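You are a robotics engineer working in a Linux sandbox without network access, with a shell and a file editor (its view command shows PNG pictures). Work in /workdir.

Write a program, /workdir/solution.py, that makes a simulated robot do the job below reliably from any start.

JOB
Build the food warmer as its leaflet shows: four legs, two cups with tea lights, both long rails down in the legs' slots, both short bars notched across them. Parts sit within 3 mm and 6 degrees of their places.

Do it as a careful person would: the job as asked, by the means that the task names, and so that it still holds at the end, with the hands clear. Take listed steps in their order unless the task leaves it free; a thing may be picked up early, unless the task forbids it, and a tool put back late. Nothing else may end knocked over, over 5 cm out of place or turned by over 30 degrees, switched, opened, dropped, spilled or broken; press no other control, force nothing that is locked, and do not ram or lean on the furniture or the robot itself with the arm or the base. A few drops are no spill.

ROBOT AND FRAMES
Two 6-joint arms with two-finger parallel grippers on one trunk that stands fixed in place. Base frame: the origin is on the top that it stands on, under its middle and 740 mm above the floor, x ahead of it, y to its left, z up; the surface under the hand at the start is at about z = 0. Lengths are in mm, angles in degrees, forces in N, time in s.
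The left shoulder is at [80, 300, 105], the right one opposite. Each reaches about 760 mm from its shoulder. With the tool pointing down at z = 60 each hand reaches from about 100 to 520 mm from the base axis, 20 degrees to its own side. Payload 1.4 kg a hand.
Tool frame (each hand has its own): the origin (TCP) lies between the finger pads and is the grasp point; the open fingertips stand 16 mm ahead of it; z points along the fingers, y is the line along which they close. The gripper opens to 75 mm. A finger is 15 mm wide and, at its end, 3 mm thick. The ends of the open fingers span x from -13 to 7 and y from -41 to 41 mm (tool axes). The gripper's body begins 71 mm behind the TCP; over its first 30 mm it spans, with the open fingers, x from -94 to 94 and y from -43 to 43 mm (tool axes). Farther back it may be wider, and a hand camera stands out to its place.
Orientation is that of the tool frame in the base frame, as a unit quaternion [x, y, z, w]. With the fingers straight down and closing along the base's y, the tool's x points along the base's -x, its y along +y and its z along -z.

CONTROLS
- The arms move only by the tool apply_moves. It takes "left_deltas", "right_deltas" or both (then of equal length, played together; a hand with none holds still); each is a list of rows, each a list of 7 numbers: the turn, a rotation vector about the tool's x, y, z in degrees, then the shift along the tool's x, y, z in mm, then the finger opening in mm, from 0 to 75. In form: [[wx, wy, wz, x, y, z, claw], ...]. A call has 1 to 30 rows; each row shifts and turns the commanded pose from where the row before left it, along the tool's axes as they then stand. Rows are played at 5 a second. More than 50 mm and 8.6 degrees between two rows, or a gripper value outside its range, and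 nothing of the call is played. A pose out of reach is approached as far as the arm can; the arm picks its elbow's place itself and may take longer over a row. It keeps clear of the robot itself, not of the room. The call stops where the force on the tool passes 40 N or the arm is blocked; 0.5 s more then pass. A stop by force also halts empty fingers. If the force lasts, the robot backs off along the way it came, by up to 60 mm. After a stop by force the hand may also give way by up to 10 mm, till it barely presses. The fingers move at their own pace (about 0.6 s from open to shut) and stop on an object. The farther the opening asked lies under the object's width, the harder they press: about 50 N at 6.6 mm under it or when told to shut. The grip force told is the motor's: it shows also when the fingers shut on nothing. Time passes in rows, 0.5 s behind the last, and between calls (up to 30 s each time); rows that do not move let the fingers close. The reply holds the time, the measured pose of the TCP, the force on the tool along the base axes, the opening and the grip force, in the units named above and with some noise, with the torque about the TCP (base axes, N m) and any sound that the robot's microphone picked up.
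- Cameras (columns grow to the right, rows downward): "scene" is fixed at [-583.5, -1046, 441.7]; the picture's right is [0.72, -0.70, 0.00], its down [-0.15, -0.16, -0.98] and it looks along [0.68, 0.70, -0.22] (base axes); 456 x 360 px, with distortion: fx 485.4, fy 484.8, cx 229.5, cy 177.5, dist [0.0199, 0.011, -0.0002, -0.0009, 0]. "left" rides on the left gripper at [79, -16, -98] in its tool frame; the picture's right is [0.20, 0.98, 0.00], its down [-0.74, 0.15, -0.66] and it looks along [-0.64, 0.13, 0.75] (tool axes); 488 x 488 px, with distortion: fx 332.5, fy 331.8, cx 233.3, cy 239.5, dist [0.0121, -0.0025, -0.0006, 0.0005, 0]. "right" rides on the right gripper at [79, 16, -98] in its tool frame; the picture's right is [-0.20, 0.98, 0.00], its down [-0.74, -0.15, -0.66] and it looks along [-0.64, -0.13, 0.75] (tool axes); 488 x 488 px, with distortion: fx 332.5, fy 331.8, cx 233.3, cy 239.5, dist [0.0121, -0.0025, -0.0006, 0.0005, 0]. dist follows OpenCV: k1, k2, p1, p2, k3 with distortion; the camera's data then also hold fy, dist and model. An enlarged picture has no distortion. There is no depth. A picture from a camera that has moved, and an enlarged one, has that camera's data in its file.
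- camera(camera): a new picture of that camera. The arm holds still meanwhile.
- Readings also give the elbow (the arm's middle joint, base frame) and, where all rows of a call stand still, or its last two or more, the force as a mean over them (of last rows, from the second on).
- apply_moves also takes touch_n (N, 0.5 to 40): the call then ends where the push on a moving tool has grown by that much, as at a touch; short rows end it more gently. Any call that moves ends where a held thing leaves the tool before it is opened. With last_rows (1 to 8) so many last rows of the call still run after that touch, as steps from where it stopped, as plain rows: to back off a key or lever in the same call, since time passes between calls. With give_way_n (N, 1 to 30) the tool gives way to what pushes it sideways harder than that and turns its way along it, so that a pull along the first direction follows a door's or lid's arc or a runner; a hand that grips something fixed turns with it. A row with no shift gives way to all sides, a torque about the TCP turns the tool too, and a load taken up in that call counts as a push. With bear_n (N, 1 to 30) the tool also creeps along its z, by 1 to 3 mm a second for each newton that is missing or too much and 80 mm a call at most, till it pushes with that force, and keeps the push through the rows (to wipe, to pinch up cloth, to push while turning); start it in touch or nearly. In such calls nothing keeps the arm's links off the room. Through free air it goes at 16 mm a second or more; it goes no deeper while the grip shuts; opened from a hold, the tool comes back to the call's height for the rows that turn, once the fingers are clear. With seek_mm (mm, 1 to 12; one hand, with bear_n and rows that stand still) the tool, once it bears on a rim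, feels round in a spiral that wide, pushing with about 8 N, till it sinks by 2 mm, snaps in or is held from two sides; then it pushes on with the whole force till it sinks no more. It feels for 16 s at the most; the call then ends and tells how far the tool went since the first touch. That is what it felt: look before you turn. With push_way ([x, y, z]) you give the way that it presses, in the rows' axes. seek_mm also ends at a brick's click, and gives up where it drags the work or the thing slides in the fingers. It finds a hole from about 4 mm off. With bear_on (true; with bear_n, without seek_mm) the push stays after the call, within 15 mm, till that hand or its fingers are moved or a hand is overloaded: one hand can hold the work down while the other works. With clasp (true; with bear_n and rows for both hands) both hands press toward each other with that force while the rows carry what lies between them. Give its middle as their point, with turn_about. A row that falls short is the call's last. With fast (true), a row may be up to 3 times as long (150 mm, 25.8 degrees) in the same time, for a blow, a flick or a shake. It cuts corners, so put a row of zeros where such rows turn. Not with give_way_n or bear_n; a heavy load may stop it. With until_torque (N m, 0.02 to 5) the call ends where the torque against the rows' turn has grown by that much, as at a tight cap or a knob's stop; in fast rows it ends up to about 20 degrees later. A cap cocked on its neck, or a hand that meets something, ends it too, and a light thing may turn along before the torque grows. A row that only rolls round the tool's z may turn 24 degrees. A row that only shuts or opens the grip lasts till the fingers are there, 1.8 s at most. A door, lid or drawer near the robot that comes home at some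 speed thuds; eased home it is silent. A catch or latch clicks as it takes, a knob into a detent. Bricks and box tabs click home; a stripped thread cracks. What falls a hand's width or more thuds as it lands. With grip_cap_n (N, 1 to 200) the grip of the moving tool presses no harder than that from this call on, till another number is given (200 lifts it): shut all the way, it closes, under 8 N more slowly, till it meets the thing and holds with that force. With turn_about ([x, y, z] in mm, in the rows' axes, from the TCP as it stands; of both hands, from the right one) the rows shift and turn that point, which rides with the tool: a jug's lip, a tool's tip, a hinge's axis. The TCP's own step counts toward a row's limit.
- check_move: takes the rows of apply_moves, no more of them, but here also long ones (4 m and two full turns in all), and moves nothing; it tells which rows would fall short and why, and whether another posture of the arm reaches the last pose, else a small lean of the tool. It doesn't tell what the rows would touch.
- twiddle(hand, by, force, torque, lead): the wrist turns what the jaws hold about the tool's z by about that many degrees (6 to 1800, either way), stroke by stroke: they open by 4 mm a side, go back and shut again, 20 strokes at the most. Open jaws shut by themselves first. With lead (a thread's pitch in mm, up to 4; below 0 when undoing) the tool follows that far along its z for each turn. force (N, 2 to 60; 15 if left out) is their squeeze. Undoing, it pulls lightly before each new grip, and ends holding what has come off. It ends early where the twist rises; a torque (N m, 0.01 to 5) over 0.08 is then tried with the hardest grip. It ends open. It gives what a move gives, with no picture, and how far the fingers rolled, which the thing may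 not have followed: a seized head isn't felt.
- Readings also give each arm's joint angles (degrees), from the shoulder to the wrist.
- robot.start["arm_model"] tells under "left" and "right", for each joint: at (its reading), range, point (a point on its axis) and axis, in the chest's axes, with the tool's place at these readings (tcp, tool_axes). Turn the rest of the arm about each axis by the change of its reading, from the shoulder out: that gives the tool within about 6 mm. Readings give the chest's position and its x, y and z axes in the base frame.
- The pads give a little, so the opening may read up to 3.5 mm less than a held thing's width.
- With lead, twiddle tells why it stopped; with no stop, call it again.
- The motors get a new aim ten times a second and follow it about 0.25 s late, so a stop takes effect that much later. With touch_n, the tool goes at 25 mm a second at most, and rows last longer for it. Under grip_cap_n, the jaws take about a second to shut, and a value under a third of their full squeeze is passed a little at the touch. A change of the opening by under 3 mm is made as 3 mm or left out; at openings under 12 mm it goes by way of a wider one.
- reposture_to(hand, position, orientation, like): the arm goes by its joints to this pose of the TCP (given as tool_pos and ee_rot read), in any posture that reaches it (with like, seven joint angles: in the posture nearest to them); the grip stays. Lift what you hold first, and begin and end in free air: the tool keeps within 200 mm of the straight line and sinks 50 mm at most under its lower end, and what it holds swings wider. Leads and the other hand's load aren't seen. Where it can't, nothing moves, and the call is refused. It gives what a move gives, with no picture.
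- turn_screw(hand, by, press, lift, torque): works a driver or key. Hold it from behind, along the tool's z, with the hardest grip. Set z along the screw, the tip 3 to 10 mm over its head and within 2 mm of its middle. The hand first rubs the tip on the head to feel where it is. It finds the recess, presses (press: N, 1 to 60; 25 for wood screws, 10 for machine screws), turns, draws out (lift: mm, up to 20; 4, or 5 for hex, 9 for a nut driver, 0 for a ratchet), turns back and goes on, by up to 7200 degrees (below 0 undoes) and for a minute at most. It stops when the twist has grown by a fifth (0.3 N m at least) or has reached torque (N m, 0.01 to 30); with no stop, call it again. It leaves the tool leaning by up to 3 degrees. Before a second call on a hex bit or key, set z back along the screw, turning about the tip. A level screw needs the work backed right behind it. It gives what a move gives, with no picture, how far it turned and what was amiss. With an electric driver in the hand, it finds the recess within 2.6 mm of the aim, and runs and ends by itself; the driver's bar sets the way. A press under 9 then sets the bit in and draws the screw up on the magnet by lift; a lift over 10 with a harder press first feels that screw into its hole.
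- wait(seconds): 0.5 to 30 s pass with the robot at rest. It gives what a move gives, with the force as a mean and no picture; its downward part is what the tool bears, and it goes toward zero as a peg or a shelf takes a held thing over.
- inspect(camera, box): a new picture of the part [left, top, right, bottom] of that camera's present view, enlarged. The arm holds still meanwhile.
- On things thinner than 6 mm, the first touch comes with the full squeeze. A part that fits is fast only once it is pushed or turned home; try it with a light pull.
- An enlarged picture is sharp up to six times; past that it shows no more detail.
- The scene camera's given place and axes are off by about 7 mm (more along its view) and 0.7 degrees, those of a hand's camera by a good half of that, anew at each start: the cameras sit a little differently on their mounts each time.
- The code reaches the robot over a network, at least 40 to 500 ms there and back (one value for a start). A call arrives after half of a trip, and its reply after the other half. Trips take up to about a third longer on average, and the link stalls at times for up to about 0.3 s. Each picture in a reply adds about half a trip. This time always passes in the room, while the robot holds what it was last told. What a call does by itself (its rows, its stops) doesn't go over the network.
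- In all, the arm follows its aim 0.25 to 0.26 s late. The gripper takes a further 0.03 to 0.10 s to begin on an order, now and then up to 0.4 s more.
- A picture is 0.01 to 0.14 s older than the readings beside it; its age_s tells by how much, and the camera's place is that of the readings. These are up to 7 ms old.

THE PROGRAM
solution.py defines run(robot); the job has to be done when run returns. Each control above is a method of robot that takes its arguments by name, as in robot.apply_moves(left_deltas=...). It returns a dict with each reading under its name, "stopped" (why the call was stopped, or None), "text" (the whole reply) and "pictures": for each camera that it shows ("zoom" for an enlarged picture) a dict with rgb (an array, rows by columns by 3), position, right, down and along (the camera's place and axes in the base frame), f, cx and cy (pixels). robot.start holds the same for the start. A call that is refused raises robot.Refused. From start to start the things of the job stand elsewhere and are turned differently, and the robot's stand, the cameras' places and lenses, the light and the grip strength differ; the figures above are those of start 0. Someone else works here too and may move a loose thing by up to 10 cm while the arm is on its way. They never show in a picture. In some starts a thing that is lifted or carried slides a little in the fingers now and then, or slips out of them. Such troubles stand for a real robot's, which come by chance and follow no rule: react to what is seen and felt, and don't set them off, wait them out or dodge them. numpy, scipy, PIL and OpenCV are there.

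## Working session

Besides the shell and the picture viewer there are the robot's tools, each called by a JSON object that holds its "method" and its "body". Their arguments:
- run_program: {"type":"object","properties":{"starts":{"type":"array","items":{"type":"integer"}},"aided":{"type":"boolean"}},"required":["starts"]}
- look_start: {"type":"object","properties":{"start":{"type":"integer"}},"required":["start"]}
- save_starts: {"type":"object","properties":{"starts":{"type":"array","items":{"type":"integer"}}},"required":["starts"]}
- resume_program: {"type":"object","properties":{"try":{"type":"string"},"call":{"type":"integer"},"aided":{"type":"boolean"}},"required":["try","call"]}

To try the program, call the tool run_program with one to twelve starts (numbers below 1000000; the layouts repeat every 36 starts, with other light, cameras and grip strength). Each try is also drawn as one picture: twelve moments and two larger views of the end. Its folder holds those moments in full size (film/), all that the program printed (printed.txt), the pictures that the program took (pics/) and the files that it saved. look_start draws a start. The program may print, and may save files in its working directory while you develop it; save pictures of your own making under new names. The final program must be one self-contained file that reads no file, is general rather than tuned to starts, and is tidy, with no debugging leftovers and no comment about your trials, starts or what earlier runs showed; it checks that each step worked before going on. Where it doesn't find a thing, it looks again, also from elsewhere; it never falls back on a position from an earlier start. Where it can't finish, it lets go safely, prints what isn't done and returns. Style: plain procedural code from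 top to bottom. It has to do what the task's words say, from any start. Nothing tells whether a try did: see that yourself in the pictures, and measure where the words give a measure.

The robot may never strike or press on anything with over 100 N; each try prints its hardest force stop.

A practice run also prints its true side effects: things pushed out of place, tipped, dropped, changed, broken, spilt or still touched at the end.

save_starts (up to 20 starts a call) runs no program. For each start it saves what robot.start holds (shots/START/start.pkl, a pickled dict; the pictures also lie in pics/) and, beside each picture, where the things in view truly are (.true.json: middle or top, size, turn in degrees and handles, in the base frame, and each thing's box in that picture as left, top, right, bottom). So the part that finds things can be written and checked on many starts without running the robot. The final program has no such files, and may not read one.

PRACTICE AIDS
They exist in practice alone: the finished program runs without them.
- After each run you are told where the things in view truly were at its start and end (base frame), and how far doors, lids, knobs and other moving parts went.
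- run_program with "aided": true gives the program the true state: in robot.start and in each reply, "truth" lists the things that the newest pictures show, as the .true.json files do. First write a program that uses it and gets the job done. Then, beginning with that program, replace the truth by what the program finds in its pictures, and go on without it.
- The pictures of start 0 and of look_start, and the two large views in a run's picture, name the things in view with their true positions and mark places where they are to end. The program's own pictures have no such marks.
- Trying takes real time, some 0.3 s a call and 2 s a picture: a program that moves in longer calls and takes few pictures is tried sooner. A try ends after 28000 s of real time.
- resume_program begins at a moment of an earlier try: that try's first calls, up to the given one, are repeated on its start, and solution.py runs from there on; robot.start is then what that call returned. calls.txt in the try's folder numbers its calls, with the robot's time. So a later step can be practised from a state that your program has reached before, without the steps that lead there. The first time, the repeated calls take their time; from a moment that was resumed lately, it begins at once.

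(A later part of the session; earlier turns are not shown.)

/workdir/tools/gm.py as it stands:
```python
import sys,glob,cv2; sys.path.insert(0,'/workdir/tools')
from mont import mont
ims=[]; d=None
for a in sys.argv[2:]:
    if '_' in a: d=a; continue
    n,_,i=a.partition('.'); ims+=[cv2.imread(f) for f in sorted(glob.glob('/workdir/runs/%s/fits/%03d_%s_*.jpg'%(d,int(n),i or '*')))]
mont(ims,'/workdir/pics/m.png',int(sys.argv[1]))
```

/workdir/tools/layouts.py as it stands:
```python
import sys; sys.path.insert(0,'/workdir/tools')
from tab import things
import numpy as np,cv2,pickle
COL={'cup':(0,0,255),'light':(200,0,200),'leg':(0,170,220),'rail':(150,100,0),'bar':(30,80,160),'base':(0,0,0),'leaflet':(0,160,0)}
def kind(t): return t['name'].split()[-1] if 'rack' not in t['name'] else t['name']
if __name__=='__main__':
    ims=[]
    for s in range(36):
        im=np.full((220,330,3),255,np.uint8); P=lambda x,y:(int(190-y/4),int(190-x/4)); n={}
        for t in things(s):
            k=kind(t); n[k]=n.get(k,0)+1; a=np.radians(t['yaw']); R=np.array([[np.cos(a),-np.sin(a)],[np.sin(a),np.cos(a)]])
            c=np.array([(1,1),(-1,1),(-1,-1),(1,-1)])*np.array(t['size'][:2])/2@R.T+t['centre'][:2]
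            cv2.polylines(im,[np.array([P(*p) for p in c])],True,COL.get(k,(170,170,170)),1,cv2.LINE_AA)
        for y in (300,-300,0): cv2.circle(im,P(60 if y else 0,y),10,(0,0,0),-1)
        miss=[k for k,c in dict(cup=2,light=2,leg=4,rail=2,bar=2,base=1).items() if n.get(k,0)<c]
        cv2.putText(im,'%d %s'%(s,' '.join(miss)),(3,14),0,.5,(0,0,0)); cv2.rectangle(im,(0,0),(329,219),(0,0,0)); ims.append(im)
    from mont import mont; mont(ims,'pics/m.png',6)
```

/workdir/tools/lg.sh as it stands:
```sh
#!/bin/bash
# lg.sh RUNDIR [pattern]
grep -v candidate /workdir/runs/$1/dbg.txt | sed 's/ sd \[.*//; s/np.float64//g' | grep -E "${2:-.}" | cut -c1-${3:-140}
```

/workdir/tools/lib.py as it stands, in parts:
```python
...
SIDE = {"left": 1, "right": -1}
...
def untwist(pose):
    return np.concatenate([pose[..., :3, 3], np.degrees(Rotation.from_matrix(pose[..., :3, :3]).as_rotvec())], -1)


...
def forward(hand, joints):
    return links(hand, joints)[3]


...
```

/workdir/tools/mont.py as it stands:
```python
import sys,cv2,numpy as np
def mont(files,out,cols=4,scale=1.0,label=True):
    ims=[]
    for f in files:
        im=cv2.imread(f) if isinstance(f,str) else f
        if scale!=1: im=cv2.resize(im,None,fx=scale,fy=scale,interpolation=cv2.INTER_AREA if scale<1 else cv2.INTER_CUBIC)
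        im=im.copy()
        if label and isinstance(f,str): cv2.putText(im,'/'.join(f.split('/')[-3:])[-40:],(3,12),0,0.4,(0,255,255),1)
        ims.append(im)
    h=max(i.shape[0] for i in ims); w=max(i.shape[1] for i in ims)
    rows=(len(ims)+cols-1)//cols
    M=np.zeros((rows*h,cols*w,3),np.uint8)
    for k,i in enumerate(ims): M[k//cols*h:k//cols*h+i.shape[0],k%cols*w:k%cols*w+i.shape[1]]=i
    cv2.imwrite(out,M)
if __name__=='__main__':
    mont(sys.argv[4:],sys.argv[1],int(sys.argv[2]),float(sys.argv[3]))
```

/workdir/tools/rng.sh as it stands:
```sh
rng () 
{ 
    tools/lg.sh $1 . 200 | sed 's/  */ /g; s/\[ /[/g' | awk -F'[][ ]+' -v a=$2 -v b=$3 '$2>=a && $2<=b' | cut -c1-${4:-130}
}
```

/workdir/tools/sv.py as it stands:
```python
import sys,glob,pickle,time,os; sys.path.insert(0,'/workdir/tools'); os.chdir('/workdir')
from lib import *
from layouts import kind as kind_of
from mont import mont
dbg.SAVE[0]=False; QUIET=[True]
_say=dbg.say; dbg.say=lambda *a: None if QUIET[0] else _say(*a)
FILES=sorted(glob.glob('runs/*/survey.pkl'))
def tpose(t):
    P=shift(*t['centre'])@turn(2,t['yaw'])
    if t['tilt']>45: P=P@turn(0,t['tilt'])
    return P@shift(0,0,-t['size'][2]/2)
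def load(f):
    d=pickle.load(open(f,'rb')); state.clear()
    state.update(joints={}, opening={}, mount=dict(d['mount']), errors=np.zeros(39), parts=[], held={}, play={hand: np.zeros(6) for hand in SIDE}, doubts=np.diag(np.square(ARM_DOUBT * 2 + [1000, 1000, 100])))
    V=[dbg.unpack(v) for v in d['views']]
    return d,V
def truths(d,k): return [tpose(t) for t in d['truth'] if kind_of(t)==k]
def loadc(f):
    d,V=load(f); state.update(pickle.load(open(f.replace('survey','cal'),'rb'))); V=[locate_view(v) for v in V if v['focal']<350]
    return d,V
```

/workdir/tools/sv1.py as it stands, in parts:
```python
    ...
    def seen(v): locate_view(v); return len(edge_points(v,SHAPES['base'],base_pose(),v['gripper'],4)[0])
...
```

View /workdir/pics/m.png

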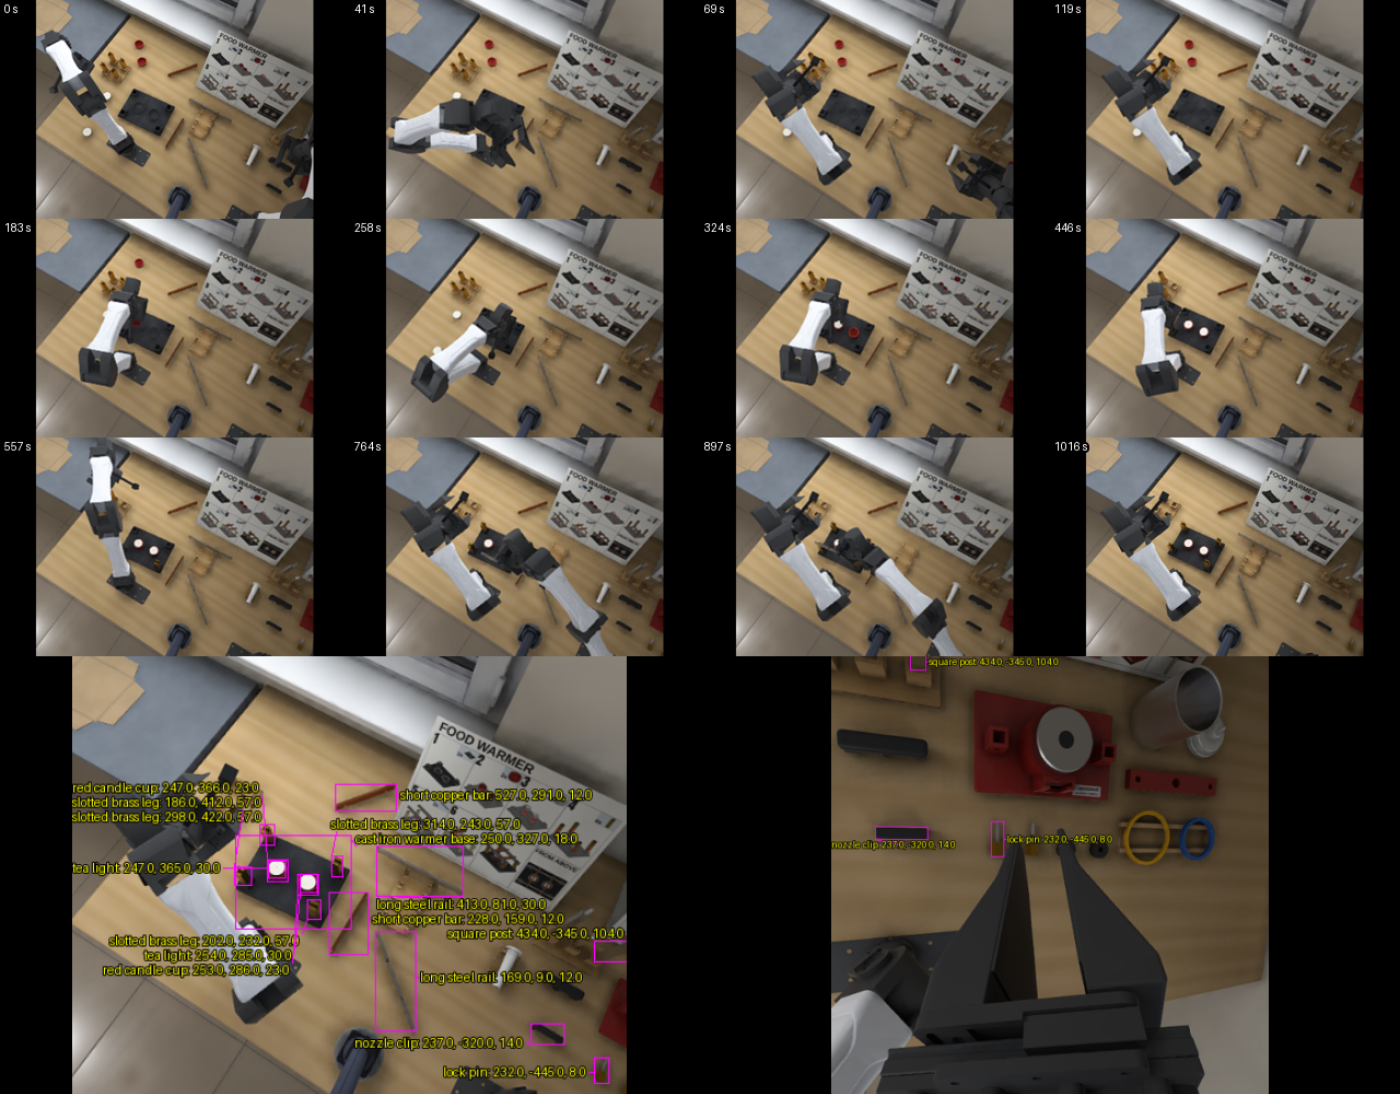

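```bash
cd /workdir; cat > tools/rd.py <<'E'
import sys,pickle,numpy as np
np.set_printoptions(precision=1,suppress=True,linewidth=170)
L=pickle.load(open(f'runs/{sys.argv[1]}/log.pkl','rb'))['log']; h=sys.argv[2]
W=set()
for a in sys.argv[3:]:
    x,_,y=a.partition('-'); W|=set(range(int(x),int(y or x)+1))
for e in L:
    if e['call'] in W:
        r=e['r']; print(e['call'],'q',e['q'][h],'aim-q',e['aim'][h]-e['q'][h],'p',np.array(r[h+'_tool_pos']).round(),'F',np.array(r[h+'_wrist_force']).round(),'op',r[h+'_opening'],(r['stopped'] or '')[:0], 'STOP' if r['stopped'] else '')
E
python tools/rd.py 024_start4 right 494-500 509 549-551 572-574 592-599; python - <<'E'
import pickle
L=pickle.load(open('/workdir/runs/024_start4/log.pkl','rb'))['log']
for e in L:
    if e['call'] in (500,593): print(e['r']['text'][:330])
E
```

```text
494 q [ 37.   29.2 -41.9  62.2  39.7 -40.2] aim-q [ 0.4  0.4 -0.9  0.8 -0.   0.3] p [402.  63. 258.] F [-6. -4. -6.] op 5.3  
495 q [ 75.3  40.7 -68.4  77.2  17.1 -12.3] aim-q [ 0.2 -1.4  3.4 -2.8 -0.6  1.3] p [148. 195. 265.] F [-2. -3. -5.] op 5.3  
496 q [ 75.1  49.9 -61.1  46.9  17.7 -11.7] aim-q [-0.2 -0.8 -2.2 -1.7 -0.1 -0.2] p [178. 306. 209.] F [ 2.  6. -1.] op 5.3  
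499 q [ 75.4  46.4 -45.3  35.2  16.6 -11.5] aim-q [ 0.3 -3.3  0.7 -4.  -0.7  0.8] p [179. 312. 168.] F [3. 9. 0.] op 5.3  
500 q [ 75.2  46.3 -44.6  35.6  17.  -11.5] aim-q [ 0.4 -3.  -1.  -4.  -0.8  0.9] p [179. 309. 163.] F [-1. -2. -2.] op 5.3  STOP
509 q [ 75.2  54.2 -61.8  53.7  17.2 -11.5] aim-q [-0.2 -2.5 -3.2 -6.4  0.2 -0.2] p [174. 292. 152.] F [ 0. -1. -1.] op 5.3  STOP
550 q [ 74.7  41.5 -36.5  31.3  18.  -11.8] aim-q [ 0.1 -3.5  0.1 -3.5  1.3  1.2] p [180. 298. 168.] F [2. 9. 0.] op 5.3  
551 q [ 74.7  41.4 -35.8  31.5  18.1 -11.4] aim-q [ 0.  -3.5 -0.8 -4.3  0.7  0.9] p [177. 295. 163.] F [-0. -0. -1.] op 5.3  STOP
573 q [ 75.4  45.2 -43.3  36.2  15.8 -11.9] aim-q [ 0.2 -2.1 -1.2 -1.9 -0.3  0.4] p [180. 303. 164.] F [2. 8. 0.] op 5.3  
574 q [ 75.3  45.1 -43.   36.7  16.4 -11.9] aim-q [ 0.3 -2.1 -1.5 -3.8  1.4  0.3] p [178. 301. 160.] F [ 0. -2. -2.] op 5.3  STOP
592 q [ 39.3  26.2  -5.9  34.8  31.4 -42.2] aim-q [ 0.1 -1.8 -1.9  1.8  0.1  0.1] p [402.  60. 105.] F [ 0. -1. -4.] op 18.3  
593 q [ 39.3  37.1 -64.7  78.5  31.5 -42.4] aim-q [ 0.1 -1.5 -0.3  8.3  0.1  0.3] p [400.  58. 282.] F [3. 2. 1.] op 18.3  
594 q [ 39.3  35.5 -52.9  80.3  31.8 -42.4] aim-q [  0.   -2.7 -12.1   6.5  -0.3  -0. ] p [381.  43. 230.] F [4. 4. 2.] op 18.3  
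595 q [ 39.2  33.1 -54.3  80.   31.8 -42.5] aim-q [ 0.1  3.1 -5.1  3.4  0.   0.1] p [380.  41. 256.] F [-4. -2. -5.] op 18.3  
596 q [ 39.8  19.8 -45.   83.   30.2 -17.9] aim-q [-77.2 -56.2  53.   -1.6  -6.5 126.1] p [313.   5. 300.] F [3. 2. 2.] op 18.3  
597 q [ 15.7   5.8 -34.4  85.3  26.7  11.4] aim-q [-76.4 -42.8  43.3  -6.1  -3.8  97.5] p [ 343. -135.  331.] F [4. 2. 3.] op 18.3  
598 q [-69.7 -35.4   3.2  87.2  26.1  99.9] aim-q [ 9.  -1.6  5.6 -8.1 -3.2  9. ] p [ 223. -416.  338.] F [0. 0. 2.] op 18.3  
time: 759.4
left_tool_pos: [247.1, 416.7, 329.1]
left_ee_rot: [0.915, -0.16, 0.304, -0.211]
left_wrist_force: [0.4, 0.4, 0.9]
left_mean force: [1.35, -0.14, 1.17]
left_ft_torque: [0.02, 0.01, 0.0]
left_opening: 75.0
left_gripper_force: 0.1
left_joint angles: [-60.3, -35.6, 0.0, 97.8, 80.1, 66.5, 108.1]
left_elbow: [-5.9, 183.9, 
time: 1004.1
left_tool_pos: [247.1, 417.0, 327.9]
left_ee_rot: [0.916, -0.158, 0.304, -0.209]
left_wrist_force: [-0.1, 0.4, -0.3]
left_ft_torque: [0.01, -0.03, -0.01]
left_opening: 75.0
left_gripper_force: 0.0
left_joint angles: [-60.3, -35.7, 0.0, 98.2, 80.0, 66.5, 108.2]
left_elbow: [-5.9, 184.2, 318.9]
right_tool_pos: [399.8,
```

```bash
cd /workdir; cat > tools/lag.py <<'E'
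import sys; sys.path.insert(0,'/workdir/tools')
from sv import *
np.set_printoptions(precision=1,suppress=True,linewidth=170)
R=[];S=[]
for d in sorted(glob.glob('runs/02[24]_start*')):
    D=pickle.load(open(d+'/log.pkl','rb')); L=D['log']; led={e['call']:e for e in D['led']}
    for e in L:
        if e['call'] in led:
            h=led[e['call']]['hand']; a,q=forward(h,e['aim'][h]),forward(h,e['q'][h]); R.append((norm(a[:3,3]-q[:3,3]),norm(untwist(inv(a)@q)[3:]),norm(q[:2,3]-(60,300*SIDE[h])),d[5:],e['call'],led[e['call']]['free'],e['r'][h+'_opening'],(e['aim'][h]-e['q'][h]).round(1)))
        elif 'blocked' in (e['r'].get('stopped') or ''):
            h='left' if 'left' in e['r']['stopped'] else 'right'; a,q=forward(h,e['aim'][h]),forward(h,e['q'][h]); print('STOP',d[5:],e['call'],'%.0f'%norm(a[:3,3]-q[:3,3]),e['r']['stopped'][11:75])
R.sort(key=lambda r:-r[0]); seen={}
for r in R:
    seen[r[3]]=seen.get(r[3],0)+1
    if seen[r[3]]<=2 and r[0]>33: print('%.0f %.1f reach %.0f'%r[:3],*r[3:])
A=np.array([r[:3] for r in R])
for lo in range(100,700,50):
    m=(A[:,2]>lo)&(A[:,2]<=lo+50)
    if m.any(): print(lo,m.sum(),np.percentile(A[m,0],[50,90,99,100]))
E
python tools/lag.py
```

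```text
STOP 024_start1 1161 397 row 9 (left hand): the arm was blocked (forearm on something out
STOP 024_start1 1167 396 row 9 (left hand): the arm was blocked (forearm on something out
STOP 024_start1 1174 398 row 9 (left hand): the arm was blocked (forearm on something out
STOP 024_start1 1180 399 row 9 (left hand): the arm was blocked (forearm on something out
STOP 024_start1 1187 396 row 9 (left hand): the arm was blocked (forearm on something out
STOP 024_start1 1188 408 row 7 (left hand): the arm was blocked (forearm on something out
STOP 024_start14 458 14 row 17 (right hand): the arm was blocked; the commanded pose is 
STOP 024_start14 494 50 row 4 (right hand): the arm was blocked (forearm on something ou
STOP 024_start4 500 52 row 4 (right hand): the arm was blocked; the commanded pose is n
STOP 024_start4 509 68 row 24 (right hand): the arm was blocked; the commanded pose is 
STOP 024_start4 518 72 row 25 (right hand): the arm was blocked; the commanded pose is 
STOP 024_start4 551 56 row 4 (right hand): the arm was blocked; the commanded pose is n
STOP 024_start4 574 46 row 4 (right hand): the arm was blocked; the commanded pose is n
STOP 024_start8 706 59 row 10 (right hand): the arm was blocked (forearm on the other a
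79 7.3 reach 731 024_start1 1181 False 5.7 [ 0.4 -2.8 -5.4  1.  -1.3 -0.3]
72 10.8 reach 538 024_start9 429 True 25.5 [-0.6  6.3  1.8  2.6  3.   0.4]
66 6.1 reach 730 024_start1 1168 False 5.7 [ 0.2 -3.8 -1.6 -0.5 -1.4 -0.2]
52 6.1 reach 394 024_start14 513 True 35.5 [ 2.9  6.3  1.1 -2.3 -0.5 -0.4]
51 7.3 reach 615 024_start4 569 True 5.3 [ 0.2 -3.3 -0.8 -3.3 -0.4  0.4]
50 4.0 reach 387 024_start14 476 True 35.5 [ 2.2  6.5  0.8 -4.  -0.5 -0.5]
48 6.6 reach 615 024_start4 570 True 5.3 [ 0.2 -3.3 -0.6 -2.5  1.5  0.5]
45 5.6 reach 570 022_start10 464 False 5.3 [-0.2 -4.3 -0.  -1.2  0.1  0.2]
41 6.4 reach 536 024_start15 704 True 5.0 [-0.2 -4.1  0.3 -1.6 -2.5  0.6]
40 4.8 reach 553 024_start12 670 False 5.3 [ 0.4 -3.  -1.8  0.1 -0.1  0.8]
39 5.1 reach 535 024_start15 705 True 5.0 [-0.2 -3.5 -0.4 -1.1 -2.5 -0.8]
38 4.8 reach 543 024_start9 431 True 25.5 [-1.   2.9  1.8 -0.7  3.   0.6]
36 4.2 reach 411 024_start6 590 True 35.8 [ 0.3  4.6  0.9 -1.6 -1.5  1.1]
36 1.9 reach 396 024_start6 478 True 36.2 [ 0.1  4.9  0.4 -3.7  1.   0.4]
36 5.7 reach 392 022_start6 474 True 44.2 [ 0.2  3.7  1.8 -0.1 -2.  -0.8]
35 5.3 reach 500 022_start0 252 True 17.6 [ 0.3 -3.7 -0.5 -0.9 -0.8  0.5]
34 4.1 reach 540 022_start10 614 False 5.3 [-0.1 -2.8 -1.3 -0.   0.2 -0.1]
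34 5.9 reach 392 022_start6 473 True 44.2 [ 0.1  3.9  1.1  0.7 -1.7 -1.4]
34 6.7 reach 373 024_start8 643 False 75.1 [-0.6 -3.5 -2.2 -1.   0.5  0.2]
34 5.8 reach 531 024_start13 344 False 17.7 [ 0.4 -3.6  0.8 -2.5  1.1 -0.6]
34 5.3 reach 499 022_start0 251 True 17.6 [ 0.3 -3.5 -0.5 -1.  -0.8  0.8]
34 4.5 reach 530 024_start13 335 True 17.7 [ 0.4 -3.4 -0.3 -1.  -0.6  0.9]
100 102 [ 6.5  9.  12.  12.8]
150 325 [ 5.9  9.7 13.6 21.1]
200 540 [ 6.7 11.5 18.  21. ]
250 581 [ 7.  11.9 17.3 21.8]
300 942 [ 8.5 15.4 21.6 25.2]
350 1095 [10.4 18.7 38.9 51.6]
400 1439 [11.5 20.6 30.5 41. ]
450 660 [13.5 24.9 32.  40.1]
500 240 [13.8 30.1 40.6 72.3]
550 234 [15.3 35.  48.6 50.7]
600 14 [41.5 47.4 50.1 50.5]
```

```bash
cd /workdir; source tools/rng.sh; tools/lg.sh 024_start9 "PARTS" 700 | head -1; rng 024_start9 415 545 150 | grep -v "CK\| fit \|PARTS" | head -44; python tools/rd.py 024_start9 right 422-434
```

```text
[ 81  287s] PARTS cup(443,136) e[ 3. -8. -2.] y0 t0 cup(520,226) e[ 0. -8. -3.] y0 t0 light(200,356) e[ 6. -2. -2.] y0 t0 light(431,252) e[  5. -11.  -3.] y0 t0 leg(369,355) e[ 9. -6. -0.] y-2 t0 leg(295,408) e[ 9. -5. -1.] y-2 t0 leg(305,347) e[ 8. -3. -1.] y-9 t0 leg(359,417) e[ 9. -7. -2.] y-0 t1 rail(157,-121) e[-4. -2.  2.] y-2 t0 rail(493,48) e[-0. -8.  3.] y-1 t1 bar(349,-166) e[-6. -7. -3.] y-1 t0 bar(230,-61) e[-5. -4. -2.] y-1 t2 base [227.33 125.79  64.66]
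[417 925s] travel right gap 30 0 1 0 [70.12 26.23 -29.91 78.93 23.53 -110.19]
[420 932s] jobs rail [('right', 9, (2.6))]
[420 932s] travel right gap 30 0 1 0 [51.06 44.24 -37.91 61.58 -26.28 54.95]
[423 938s] sight 0.82 rail(499,41) e[6. -15. -4.] y-1 t9
[426 943s] sight 0.63 rail(498,40) e[5. -16. -3.] y-1 t14
[428 945s] settle 2 [0.33 0.27 0.68 0.24 -0.1 0.01]
[434 951s] TROUBLE the right arm did not get through: stopped in row 3 (right hand): the force on the tool passed its limit at 40 N (the readings are 
[434 951s] travel right gap 30 13 1 0 [-60. -36. 8. 81. 24. 108.]
[437 956s] jobs rail [('left', 9, (4.1))]
[437 956s] travel left gap 30 0 1 0 [-25.37 25.91 -8.72 49.07 -5.75 -21.95]
[440 961s] sight 0.53 rail(501,41) e[8. -15. 2.] y5 t12
[443 966s] sight 0.49 rail(503,38) e[16. 4. 11.] y-1 t178
[443 966s] jobs rail []
[443 970s] detours [('left', (11.7)), ('left', (10.9)), ('left', (12.0)), ('left', (11.7)), ('left', (12.6)), ('left', (11.2)), ('right', (13.6)), ('l
[443 970s] travel left gap 30 1 1 0 [-31.63 44.69 -40.45 73.35 6.99 -29.22]
[447 977s] sight 0.52 rail(503,38) e[16. 4. 11.] y-1 t175
[450 981s] sight 0.49 rail(503,38) e[16. 4. 10.] y-1 t9
[450 981s] jobs rail [('right', 9, (6.5))]
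[450 981s] travel left gap 30 2 1 0 [60. -36. 8. 81. -24. -108.]
[453 986s] travel right gap 30 0 1 6 [44.28 31.44 -14.46 39.45 -16.28 44.86]
[457 993s] sight 0.51 rail(504,29) e[17. -5. 11.] y-1 t2
[460 997s] sight 0.51 rail(503,29) e[16. -5. 8.] y-1 t9
[460 997s] jobs rail [('left', 9, (7.7))]
[460 997s] travel right gap 30 11 1 0 [-60. -36. 8. 81. 24. 108.]
[463 1002s] travel left gap 30 0 1 0 [-30.91 27.01 -10. 46.41 5.77 -30.09]
[466 1008s] sight 0.53 rail(505,40) e[12. -16. 2.] y5 t179
[466 1008s] jobs rail []
[466 1012s] detours [('left', (14.4)), ('right', (16.7)), ('left', (15.4)), ('right', (16.3)), ('left', (13.8)), ('left', (16.7)), ('left', (14.6)), (
[466 1012s] travel left gap 30 0 1 1 [-38.16 23.32 -4.39 50.65 16.18 -33.65]
[470 1018s] sight 0.47 rail(504,38) e[17. 4. 10.] y-1 t5
[470 1018s] jobs rail [('left', 9, (10.7))]
[470 1018s] travel left gap 30 0 1 0 [-39.28 26.97 -9.27 48.21 23. -31.16]
[473 1024s] sight 0.55 rail(504,36) e[17. 2. 11.] y-1 t10
[476 1028s] sight 0.54 rail(503,37) e[16. 3. 11.] y-0 t13
[478 1030s] settle 2 [-0.29 0.09 -0.4 0.04 0.22 -0.03]
[479 1031s] settle 0 [0.26 -0.28 0.65 -0.1 -0.01 0.1 ]
[480 1032s] gripped rail 0.00
[483 1035s] TROUBLE the fingers missed a rail
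[483 1035s] jobs rail [('right', 9, (10.0))]
[483 1035s] travel left gap 30 1 1 0 [60. -36. 8. 81. -24. -108.]
[486 1038s] travel right gap 30 0 1 6 [42.76 26.92 -8.64 36.7 -11.35 45.35]
[490 1045s] sight 0.54 rail(499,29) e[12. -5. 12.] y-1 t5
[493 1050s] sight 0.48 rail(499,30) e[12. -4. 11.] y-2 t6
[493 1050s] jobs rail [('left', 9, (11.1))]
424 q [ 48.   58.7 -53.2  65.6 -31.5  49.4] aim-q [-0.4  2.7 -2.9  2.2 -1.1 -0.6] p [468.  65.  49.] F [-6. -7. -2.] op 25.5  
427 q [ 49.   59.6 -50.5  69.3 -33.6  49.5] aim-q [ 0.5  1.  -1.3  1.7 -1.  -0.4] p [448.  49.  27.] F [-0. -3. -1.] op 25.5  
428 q [ 49.   58.8 -52.7  69.7 -33.   49.6] aim-q [ 0.3 -1.9 -1.3  0.7  0.9  0.9] p [452.  55.  43.] F [ 2.  1. -0.] op 25.5  
429 q [ 50.4  69.2 -66.8  75.9 -38.3  50.5] aim-q [-0.6  6.3  1.8  2.6  3.   0.4] p [458.  61.  22.] F [-2.  1. 14.] op 25.5  
430 q [ 50.6  68.6 -65.8  75.2 -39.3  50.6] aim-q [-0.7  3.   0.8 -0.8  2.7  0.9] p [459.  62.  25.] F [-3. -3.  6.] op 25.5  
431 q [ 49.6  68.  -66.8  75.  -36.3  50.5] aim-q [-1.   2.9  1.8 -0.7  3.   0.6] p [463.  64.  30.] F [-5. -4.  5.] op 25.5  
432 q [ 49.4  69.1 -67.1  74.7 -35.5  50.4] aim-q [-0.5  1.2  2.2 -1.3  1.5  0.6] p [463.  64.  21.] F [1. 4. 7.] op 25.5  
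433 q [ 49.4  66.8 -65.2  73.7 -34.6  50. ] aim-q [-0.5 -0.4  0.2  0.5  1.  -0.6] p [462.  67.  32.] F [-2. -3. -1.] op 25.5  
434 q [ 49.5  68.5 -65.3  74.5 -34.8  50. ] aim-q [-0.6  2.8  0.3 -0.2 -1.2 -0.7] p [459.  63.  17.] F [4. 4. 2.] op 25.5  STOP
```

```bash
cd /workdir; source tools/rng.sh; rng 024_start9 418 428 100 | grep " fit "; python tools/gm.py 2 024_start9 $(rng 024_start9 418 428 100 | grep " fit " | awk '{print $4}' | tail -2 | tr '\n' ' ')
```

```text
[420 929s] fit 346 warmer share 0.74 off [-0.12 0.01 -1.21 0.09 0.21 0.19]
[420 930s] fit 347 rail share 0.77 off [-0.36 -0.27 -0.29 0.59 -0.04 -0.06]
[420 932s] fit 348 rail share 0.78 off [-1.2 0.5 -0.71 0.6 0.11 0.16]
[422 936s] fit 349 rail share 0.60 off [3.57 -5.17 -4.78 -0.91 -1.1 -0.18]
[423 938s] fit 350 rail share 0.82 off [4.17 -3.3 -1.95 -7.56 -0.79 0.15]
[425 941s] fit 351 rail share 0.81 off [0.66 -2.81 0.22 -5.58 0.32 0.09]
[426 943s] fit 352 rail share 0.63 off [-0.94 0.58 0.88 0.21 -0.1 0.05]
```

```bash
cd /workdir; wc -l src/*.py; ls tools exp runs | head -100
```

```text
  167 src/a_geometry.py
  100 src/b_models.py
  189 src/c_fit.py
  129 src/d_arm.py
   77 src/e_room.py
  218 src/f_find.py
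  243 src/g_plan.py
  169 src/h_move.py
  215 src/i_look.py
  352 src/j_work.py
 1859 total
exp:
ck.txt
common.py
cur.py
drops.py
e1b.py
e2.py
e3.py
plain.py
res.py
s1.py
t1.py

runs:
002_start1
004_start4
005_start0
006_start0
007_start0
008_start0
009_start0
009_start37
010_start0
011_start0
012_start29
013_start0
014_start0
015_start0
015_start1
015_start2
016_start0
016_start22
016_start4
017_start22
018_start103
018_start104
018_start107
018_start72
018_start73
018_start76
018_start78
018_start85
018_start86
018_start91
018_start93
018_start98
019_start0
019_start22
019_start26
019_start32
019_start4
019_start6
020_start0
020_start10
020_start3
020_start7
021_start0
021_start10
021_start3
021_start7
022_start0
022_start10
022_start14
022_start3
022_start6
022_start7
023_start6
024_start1
024_start11
024_start12
024_start13
024_start14
024_start15
024_start2
024_start4
024_start5
024_start6
024_start8
024_start9

tools:
__pycache__
b1.py
b2.py
b3.py
b4.py
b5.py
b6.py
body.py
build.py
cal1.py
cal2.py
dbg.py
dev.py
ed.py
eng.py
fing.py
fingers.pkl
fingersP.pkl
fm.py
```

```bash
cd /workdir; cat src/j_work.py
```

```text
# ---------------------------------------------------------------- taking and putting

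# How well a part has to be lined up over a rim, and how far it can be off once it sits: along and about x, y and z.
LEEWAY = dict(cup=(0.6, 0.6, 2, 2, 2, 20), light=(0.8, 0.8, 2, 2.5, 2.5, 20), leg=(0.6, 0.6, 2, 1.5, 1.5, 1.7),
              rail=(1.4, 0.7, 2, 2, 0.8, 0.4), bar=(1, 1, 2, 2, 1.2, 0.8))
PLAY = dict(cup=(0.6, 0.6, 0.3, 0.3, 0.3, 0.1), light=(1.2, 1.2, 0.3, 0.3, 0.3, 0.1), leg=(0.4, 0.4, 0.15, 0.2, 0.2, 1),
            rail=(0.8, 0.5, 0.2, 2, 0.1, 0.3), bar=(0.8, 0.8, 0.2, 2, 0.15, 0.5))
GRIP = dict(cup=25, light=15, leg=200, rail=200, bar=200)
HOVER, UP, PATIENCE = 4.5, np.array([0, 0, 1.0]), 30
RUBS = ((0, 0), (2.5, 0), (-2.5, 0), (0, 2.5), (0, -2.5))


def line_up(hand, tool, leeway, tries=16):
    """Settles the tool at a pose, judged by the error at its pads."""
    goal = readings_for(hand, tool)
    settle(hand, goal, slopes_of(hand, goal, shift(*PAD)) / np.c_[[2, 1.2, 1.5, 1.5, 3, 1.5]] / leeway, tries)


def approach(hand, part, grasp, opening, way=UP):
    """Brings a hand over a part and measures that from near by. Tells whether it lies as was planned for."""
    kind, planned = part["kind"], part["pose"]
    tool = planned @ grasp
    over = middle(kind, planned) @ way + min(extent(kind, way @ planned[:3, :3]), SIZE[kind][2] + 25) / 2 + 10
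    over -= (at(tool, hand_balls(hand, opening)[BODY_BALLS:, :3]) @ way).min()
    stands = [shift(*way * (max(over + back * tool[:3, 2] @ way, 0) + up)) @ tool @ shift(0, 0, -back)
              for up in (0, 30) for back in (70, 45, 20)]
    joints = readings_for(hand, np.array(stands))
    gaps = clearance(hand, joints, hand_balls(hand, 75), obstacles(hand, part))[0]
    travel(hand, joints[np.argmax(np.minimum(gaps, 12) + 3 * np.minimum(joint_room(joints), 0))].clip(LOWEST, HIGHEST), 75)
    for spread in (8, 2):
        sight(hand, part, spread)
        change = untwist(inv(planned) @ part["pose"])
        if norm(change[:3]) > 35 or norm(change[3:]) > 15:
            return False
        if spread == 8:
            glide(hand, shift(*over * way) @ part["pose"] @ grasp, claw=opening)
    line_up(hand, shift(*over * way) @ part["pose"] @ grasp, 2)
    return True


def take(hand, part, grasp):
    """Picks a part up, or takes it from the other hand."""
    kind, offered = part["kind"], OTHER[hand] in state["held"]
    width, way = extent(kind, grasp[:3, 1]), part["pose"][:3, 2] if offered else UP
    if not approach(hand, part, grasp, width + (SPARE if offered else spare_for(part["pose"])), way):
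        return
    tool = part["pose"] @ grasp
    glide(hand, shift(*way) @ tool, 6)
    line_up(hand, tool, 1, 8)
    if norm(at(true_pose(hand), PAD) - at(tool, PAD)) > 5:
        glide(hand, shift(*way * 40) @ true_pose(hand), 6, free=False)
        raise RuntimeError(f"something is in the way to a {kind}")
    relax(hand, claw=0, rest=6, grip_cap_n=GRIP[kind])
    dbg.say("gripped", kind, state["opening"][hand])  #DBG
    if not -4 < state["opening"][hand] - width < 2.5:
        withdraw(hand, max(width, state["opening"][hand]), way * 40)
        raise RuntimeError(f"the fingers missed a {kind}")
    state["held"] = {hand: part}
    part.update(in_hand=inv(grasp), grasp=grasp, width=width, bias=np.zeros(3), tries=0)
    if not offered:
        part["origin"] = part["pose"]
        glide(hand, shift(0, 0, 35) @ true_pose(hand), 4, free=False)


def drag(kind):
    """Drags a part that no hand can get around into the open, by pressing the fingertips on it."""
    plans = [plan for part, hand in itertools.product(loose(kind), SIDE) for plan in drag_plans(hand, part)]
    if not plans:
        for part in loose(kind):
            forget(part)
        raise RuntimeError(f"no {kind} is within reach")
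    _, hand, part, press, way = min(plans, key=lambda plan: plan[0] + state["random"].uniform(0, 2))
    dbg.say("DRAG", kind, hand, way[:3, 3])  #DBG
    park(OTHER[hand])
    if approach(hand, part, press, 0):
        tool = shift(0, 0, -9) @ part["pose"] @ press
        glide(hand, tool, 4, free=False)
        glide(hand, way @ tool, 4, free=False)
        glide(hand, shift(0, 0, 40) @ true_pose(hand), 6, free=False)
        part["pose"] = way @ part["pose"]


def holds(hand):
    return -4 < state["opening"][hand] - state["held"][hand]["width"] < 2.5


def relax(hand, **options):
    """Takes the push out of an arm without moving it."""
    play(hand, state["joints"][hand] + sag_and_drag(hand, angles(hand)[None])[0], **options)


def withdraw(hand, width, way):
    """Opens the fingers a little and draws them away."""
    relax(hand, rest=1)
    play(hand, [], claw=width + 12, rest=4)
    glide(hand, shift(*way) @ true_pose(hand), 6, free=False)


def let_go(hand):
    part = state["held"][hand]
    part["pose"] = pose_of(part)
    del state["held"][hand]
    withdraw(hand, part["width"], UP * (50 if part["kind"] == "leg" else 30))


def put_back(hand):
    """Lets go of a part where it was picked up."""
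    part = state["held"][hand]
    tool = part["origin"] @ inv(part["in_hand"])
    travel(hand, readings_for(hand, shift(0, 0, 45) @ tool).clip(LOWEST, HIGHEST))
    glide(hand, tool, 4, free=False)
    let_go(hand)


def hand_over(giver, places):
    """Passes the held part to the other hand, which takes it the right way up."""
    part, taker = state["held"][giver], OTHER[giver]
    park(taker)
    _, joints, grasp = hand_over_plan(giver, part, part["in_hand"], taker_wishes(taker, part, places))
    if joints is None:
        put_back(giver)
        raise RuntimeError(f"a {part['kind']} cannot be brought to its place as it was held")
    travel(giver, joints)
    see_held(giver, look_at(giver, part["kind"], pose_of(part)))
    part["pose"], width = pose_of(part), part["width"]
    attempt(take, taker, part, grasp)
    empty = giver if taker in state["held"] else taker
    if empty == giver:
        withdraw(giver, width, -60 * true_pose(giver)[:3, 2])
    else:
        glide(taker, true_pose(taker) @ shift(0, 0, -50), 6, free=False)
    park(empty)


def height_over(hand, seat):
    """How far the higher end of the held part is above its seat."""
    part = state["held"][hand]
    reach = 0.8 * SIZE[part["kind"]][0]
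    return at(inv(seat) @ pose_of(part), [(reach, 0, 0), (-reach, 0, 0)])[:, 2].max()


def stroke_model(hand, seat, gate):
    """The joint angles from which the shoulder alone would swing the held part into a gate, and the weights of their errors."""
    part = state["held"][hand]
    goal = readings_for(hand, seat @ shift(0, 0, gate) @ inv(part["in_hand"]))
    slopes = slopes_of(hand, goal, part["in_hand"])
    shoulder = np.eye(6)[1] / slopes[2, 1]
    weights = slopes - np.outer((slopes @ shoulder) * (1, 1, 0, 1, 1, 1), slopes[2])
    return goal + HOVER * shoulder, weights / np.array(LEEWAY[part["kind"]])[:, None], shoulder


def pass_gate(hand, base, seat, gate):
    """Lines the held part up over a rim and swings it in. Gives the base's pose as last measured, or None if it would not line up."""
    goal, weights, shoulder = stroke_model(hand, base @ seat, gate)
    for _ in range(4):
        if norm(weights @ (angles(hand) - goal)) > 7 and gate == GATES[state["held"][hand]["kind"]][0]:
            glide(hand, true_pose(hand, goal + 13 * shoulder), 6)
            settle(hand, goal + 10 * shoulder, weights / 3.5, 5)
        settle(hand, goal, weights)
        base = measure(hand)
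        goal, weights, shoulder = stroke_model(hand, base @ seat, gate)
        dbg.say("hover", weights @ (angles(hand) - goal))  #DBG
        if norm(weights @ (angles(hand) - goal)) < 1.6:
            break
    if norm(weights @ (angles(hand) - goal)) > 4:
        return None
    for push in (3, 6):
        if height_over(hand, base @ seat) > gate - 2:
            lead(hand, [angles(hand) - (height_over(hand, base @ seat) - gate + push) * shoulder], free=False)
            dbg.say("stroke", untwist(inv(base @ seat) @ pose_of(state["held"][hand])))  #DBG
    return base


def lower(hand, seat, low_enough):
    """Leads the held part down to its seat, and rubs it about where it comes to a stand too high."""
    part = state["held"][hand]
    height, end, stands = height_over(hand, seat), LET_GO[part["kind"]], 0
    while height > end + 1 and stands < (len(RUBS) if height > low_enough else 1):
        glide(hand, seat @ shift(*RUBS[stands], max(height - 8, end - 3)) @ inv(part["in_hand"]), 3, free=False)
        height, last = height_over(hand, seat), height
        stands = 0 if height < last - 2 else stands + 1
        dbg.say("down", stands, untwist(inv(seat) @ pose_of(part)))  #DBG


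def seat_for(hand, place):
    """The pose on the base in which a hand can bring its part to a place, or None."""
    part = state["held"][hand]
    costs, seats = place_costs(hand, part, place, inv(part["in_hand"])[None], slack=3)
    return inv(base_pose()) @ seats[0] if costs[0] < np.inf else None


def put(hand, place):
    """Sets the held part into its place and checks that it sits."""
    part = state["held"][hand]
    kind, seat = part["kind"], seat_for(hand, place)
    gate, low_enough = GATES[kind][0], min(GATES[kind][-1] - 2, 6)
    park(OTHER[hand])
    entry = readings_for(hand, base_pose() @ seat @ shift(0, 0, gate) @ inv(part["in_hand"])).clip(LOWEST, HIGHEST)
    travel(hand, raised(hand, entry, [70 if kind == "leg" else 40])[0])
    state["doubts"][36:, 36:] += np.diag([0.5, 0.5, 0.2]) ** 2
    base = measure(hand)
    for _ in range(4):
        if seat_for(hand, place) is None:
            return
        base = pass_gate(hand, base, seat, gate)
        if base is None:
            break
        lower(hand, base @ seat, low_enough)
        base = measure(hand)
        height = height_over(hand, base @ seat)
        dbg.say("PASSED", kind, gate, "height", height, untwist(inv(base @ seat) @ pose_of(part)))  #DBG
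        if norm((inv(base @ seat) @ pose_of(part))[:2, 3]) > 4.5:
            break
        if height < low_enough:
            let_go(hand)
            glide(hand, true_pose(hand) @ shift(0, 0, -25), claw=75, free=False)
            return check(hand, part, place)
        gate = min(GATES[kind], key=lambda gate: abs(gate - height))
        if abs(gate - height) < 4:
            # It stands on the rim, which tells how far it was misjudged along the line of sight.
            ray = true_pose(hand)[:3, :3] @ (part["in_hand"][:3, 3] - state["mount"][hand][:3, 3])
            correction = 0.7 * (gate - height) * ray / min(ray[2], -0.6 * norm(ray)) @ true_pose(hand)[:3, :3]
            part.update(bias=part["bias"] + correction, in_hand=shift(*correction) @ part["in_hand"])
        glide(hand, shift(0, 0, gate + HOVER - height) @ true_pose(hand), 3, free=False)
    raise RuntimeError(f"a {kind} does not go in")


def judge(views, part, place):
    """The pose on the base of a part that sits in this place. If it does not, gives None and measures it as loose."""
    kind, nominal = PLACES[place]
    base = see_base(views, placed(SHAPES[kind][1], base_pose() @ nominal))
    if base is None:
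        return None
    seat, others = base @ seat_of(place), solids_near(at(base, nominal[:3, 3]), part)
    pose, _, share = fit(views, SHAPES[kind], [seat], doubt(PLAY[kind]), others)
    guesses = [seat @ shift(0, 0, gate) for gate in GATES[kind]] + [seat @ other for other in ALIKE[kind][1:]] + [part["pose"]]
    free, _, free_share = fit(views, SHAPES[kind], guesses, doubt((2, 2, 2, 3, 2, 0.1 if SIZE[kind][3] else 2)), others)
    off = untwist(inv(base @ nominal) @ pose)
    dbg.say("CHECK", kind, share, off, "free", free_share, untwist(inv(base @ nominal) @ free))  #DBG
    rise = abs(off[2]) + 0.8 * SIZE[kind][0] * abs(np.radians(off[4]))
    turned = tilt_of(free) > 45 or kind == "leg" and abs(free[:3, 0] @ seat[:3, 0]) < 0.7
    if share > max(0.5, free_share - (0.02 if turned else 0.06)) and norm(off[:2]) < 3 and rise < 2 and abs(off[3]) < 6:
        return nominal @ twist(off * (1, 1, 0, kind in ("rail", "bar"), 0, not SIZE[kind][3]))
    part.update(pose=free, share=free_share)


def check(hand, part, place):
    """Looks whether a part sits in its place, from the side too if it is flat or in doubt. Then it counts as part of the warmer."""
    kind, nominal = PLACES[place]
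    part["share"] = 0
    on_base = judge(look_at(hand, kind, base_pose() @ nominal), part, place)
    if on_base is None or kind in ("rail", "bar"):
        target = base_pose() @ nominal
        for joints in viewpoints(hand, middle(kind, target), 170, 300, 2, floor=60, across=target[:3, 0]):
            travel(hand, joints)
            before, on_base = on_base, judge(look_at(hand, kind, target), part, place)
            if (before is None) == (on_base is None):
                break
    if on_base is None:
        if part["share"] < 0.55:
            forget(part)
        raise RuntimeError(f"a {kind} does not sit in its place")
    part.update(place=place, on_base=on_base)


def open_places():
    """The places of the first kind of part that is not complete."""
    places = [place for place in range(len(PLACES)) if all(part["place"] != place for part in on_warmer())]
    return [place for place in places if PLACES[place][0] == PLACES[places[0]][0]]


def bring(hand, places):
    """Takes the held part to the place it was meant for or to another, passes it on, or puts it back for a new grip."""
    part = state["held"][hand]
    part["tries"] += 1
    if part["tries"] > 3:
        return put_back(hand)
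    for place in sorted(places, key=lambda place: place != part["meant_for"]):
        if seat_for(hand, place) is not None:
            return put(hand, place)
    hand_over(hand, places)


def after_slip(hand, places):
    """Looks whether a part that left the fingers has dropped into its place. Otherwise it has to be found anew."""
    part = state["held"][hand]
    part["pose"] = pose_of(part)
    del state["held"][hand]
    park(hand)
    target = middle(part["kind"], part["pose"])
    for place in places:
        if norm((target - at(base_pose(), PLACES[place][1][:3, 3]))[:2]) < 25:
            for joints in viewpoints(hand, target, 170, 350, 1, floor=60):
                travel(hand, joints, 75)
                return check(hand, part, place)
    forget(part)


def next_step(places):
    kind = PLACES[places[0]][0]
    for hand in state["held"]:
        if not holds(hand):
            return after_slip(hand, places)
    for hand in list(state["adrift"]):
        park(hand)
    if "base" in state["last_seen"]:
        return look_for("base")
    for hand in state["held"]:
        return bring(hand, places)
    if missing(kind):
        look_for(kind)
    job = choose_job(places)
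    if job is None:
        return drag(kind)
    part, hand, part["pose"], grasp, part["meant_for"] = job
    part["failures"] = part.get("failures", 0) + 1
    park(OTHER[hand])
    take(hand, part, grasp)


def attempt(step, *arguments):
    """Runs a step, and tells of any trouble."""
    try:
        step(*arguments)
    except (RuntimeError, state["robot"].Refused) as trouble:
        print(trouble)
        dbg.say("TROUBLE", trouble)  #DBG


def work():
    steps = 0
    while open_places() and steps < PATIENCE:
        dbg.checkpoint()  #DBG
        done = len(on_warmer())
        attempt(next_step, open_places())
        steps = 0 if len(on_warmer()) > done else steps + 1
    for hand in SIDE:
        if hand in state["held"]:
            attempt(put_back, hand)
        if hand in state["held"]:
            attempt(let_go, hand)
        attempt(park, hand)
    left_over = [kind for place, (kind, _) in enumerate(PLACES) if all(part["place"] != place for part in on_warmer())]
    print("Not in place: " + ", ".join(left_over) if left_over else "The food warmer is built.")


def run(robot):
    begin(robot)
    survey()
    work()
```

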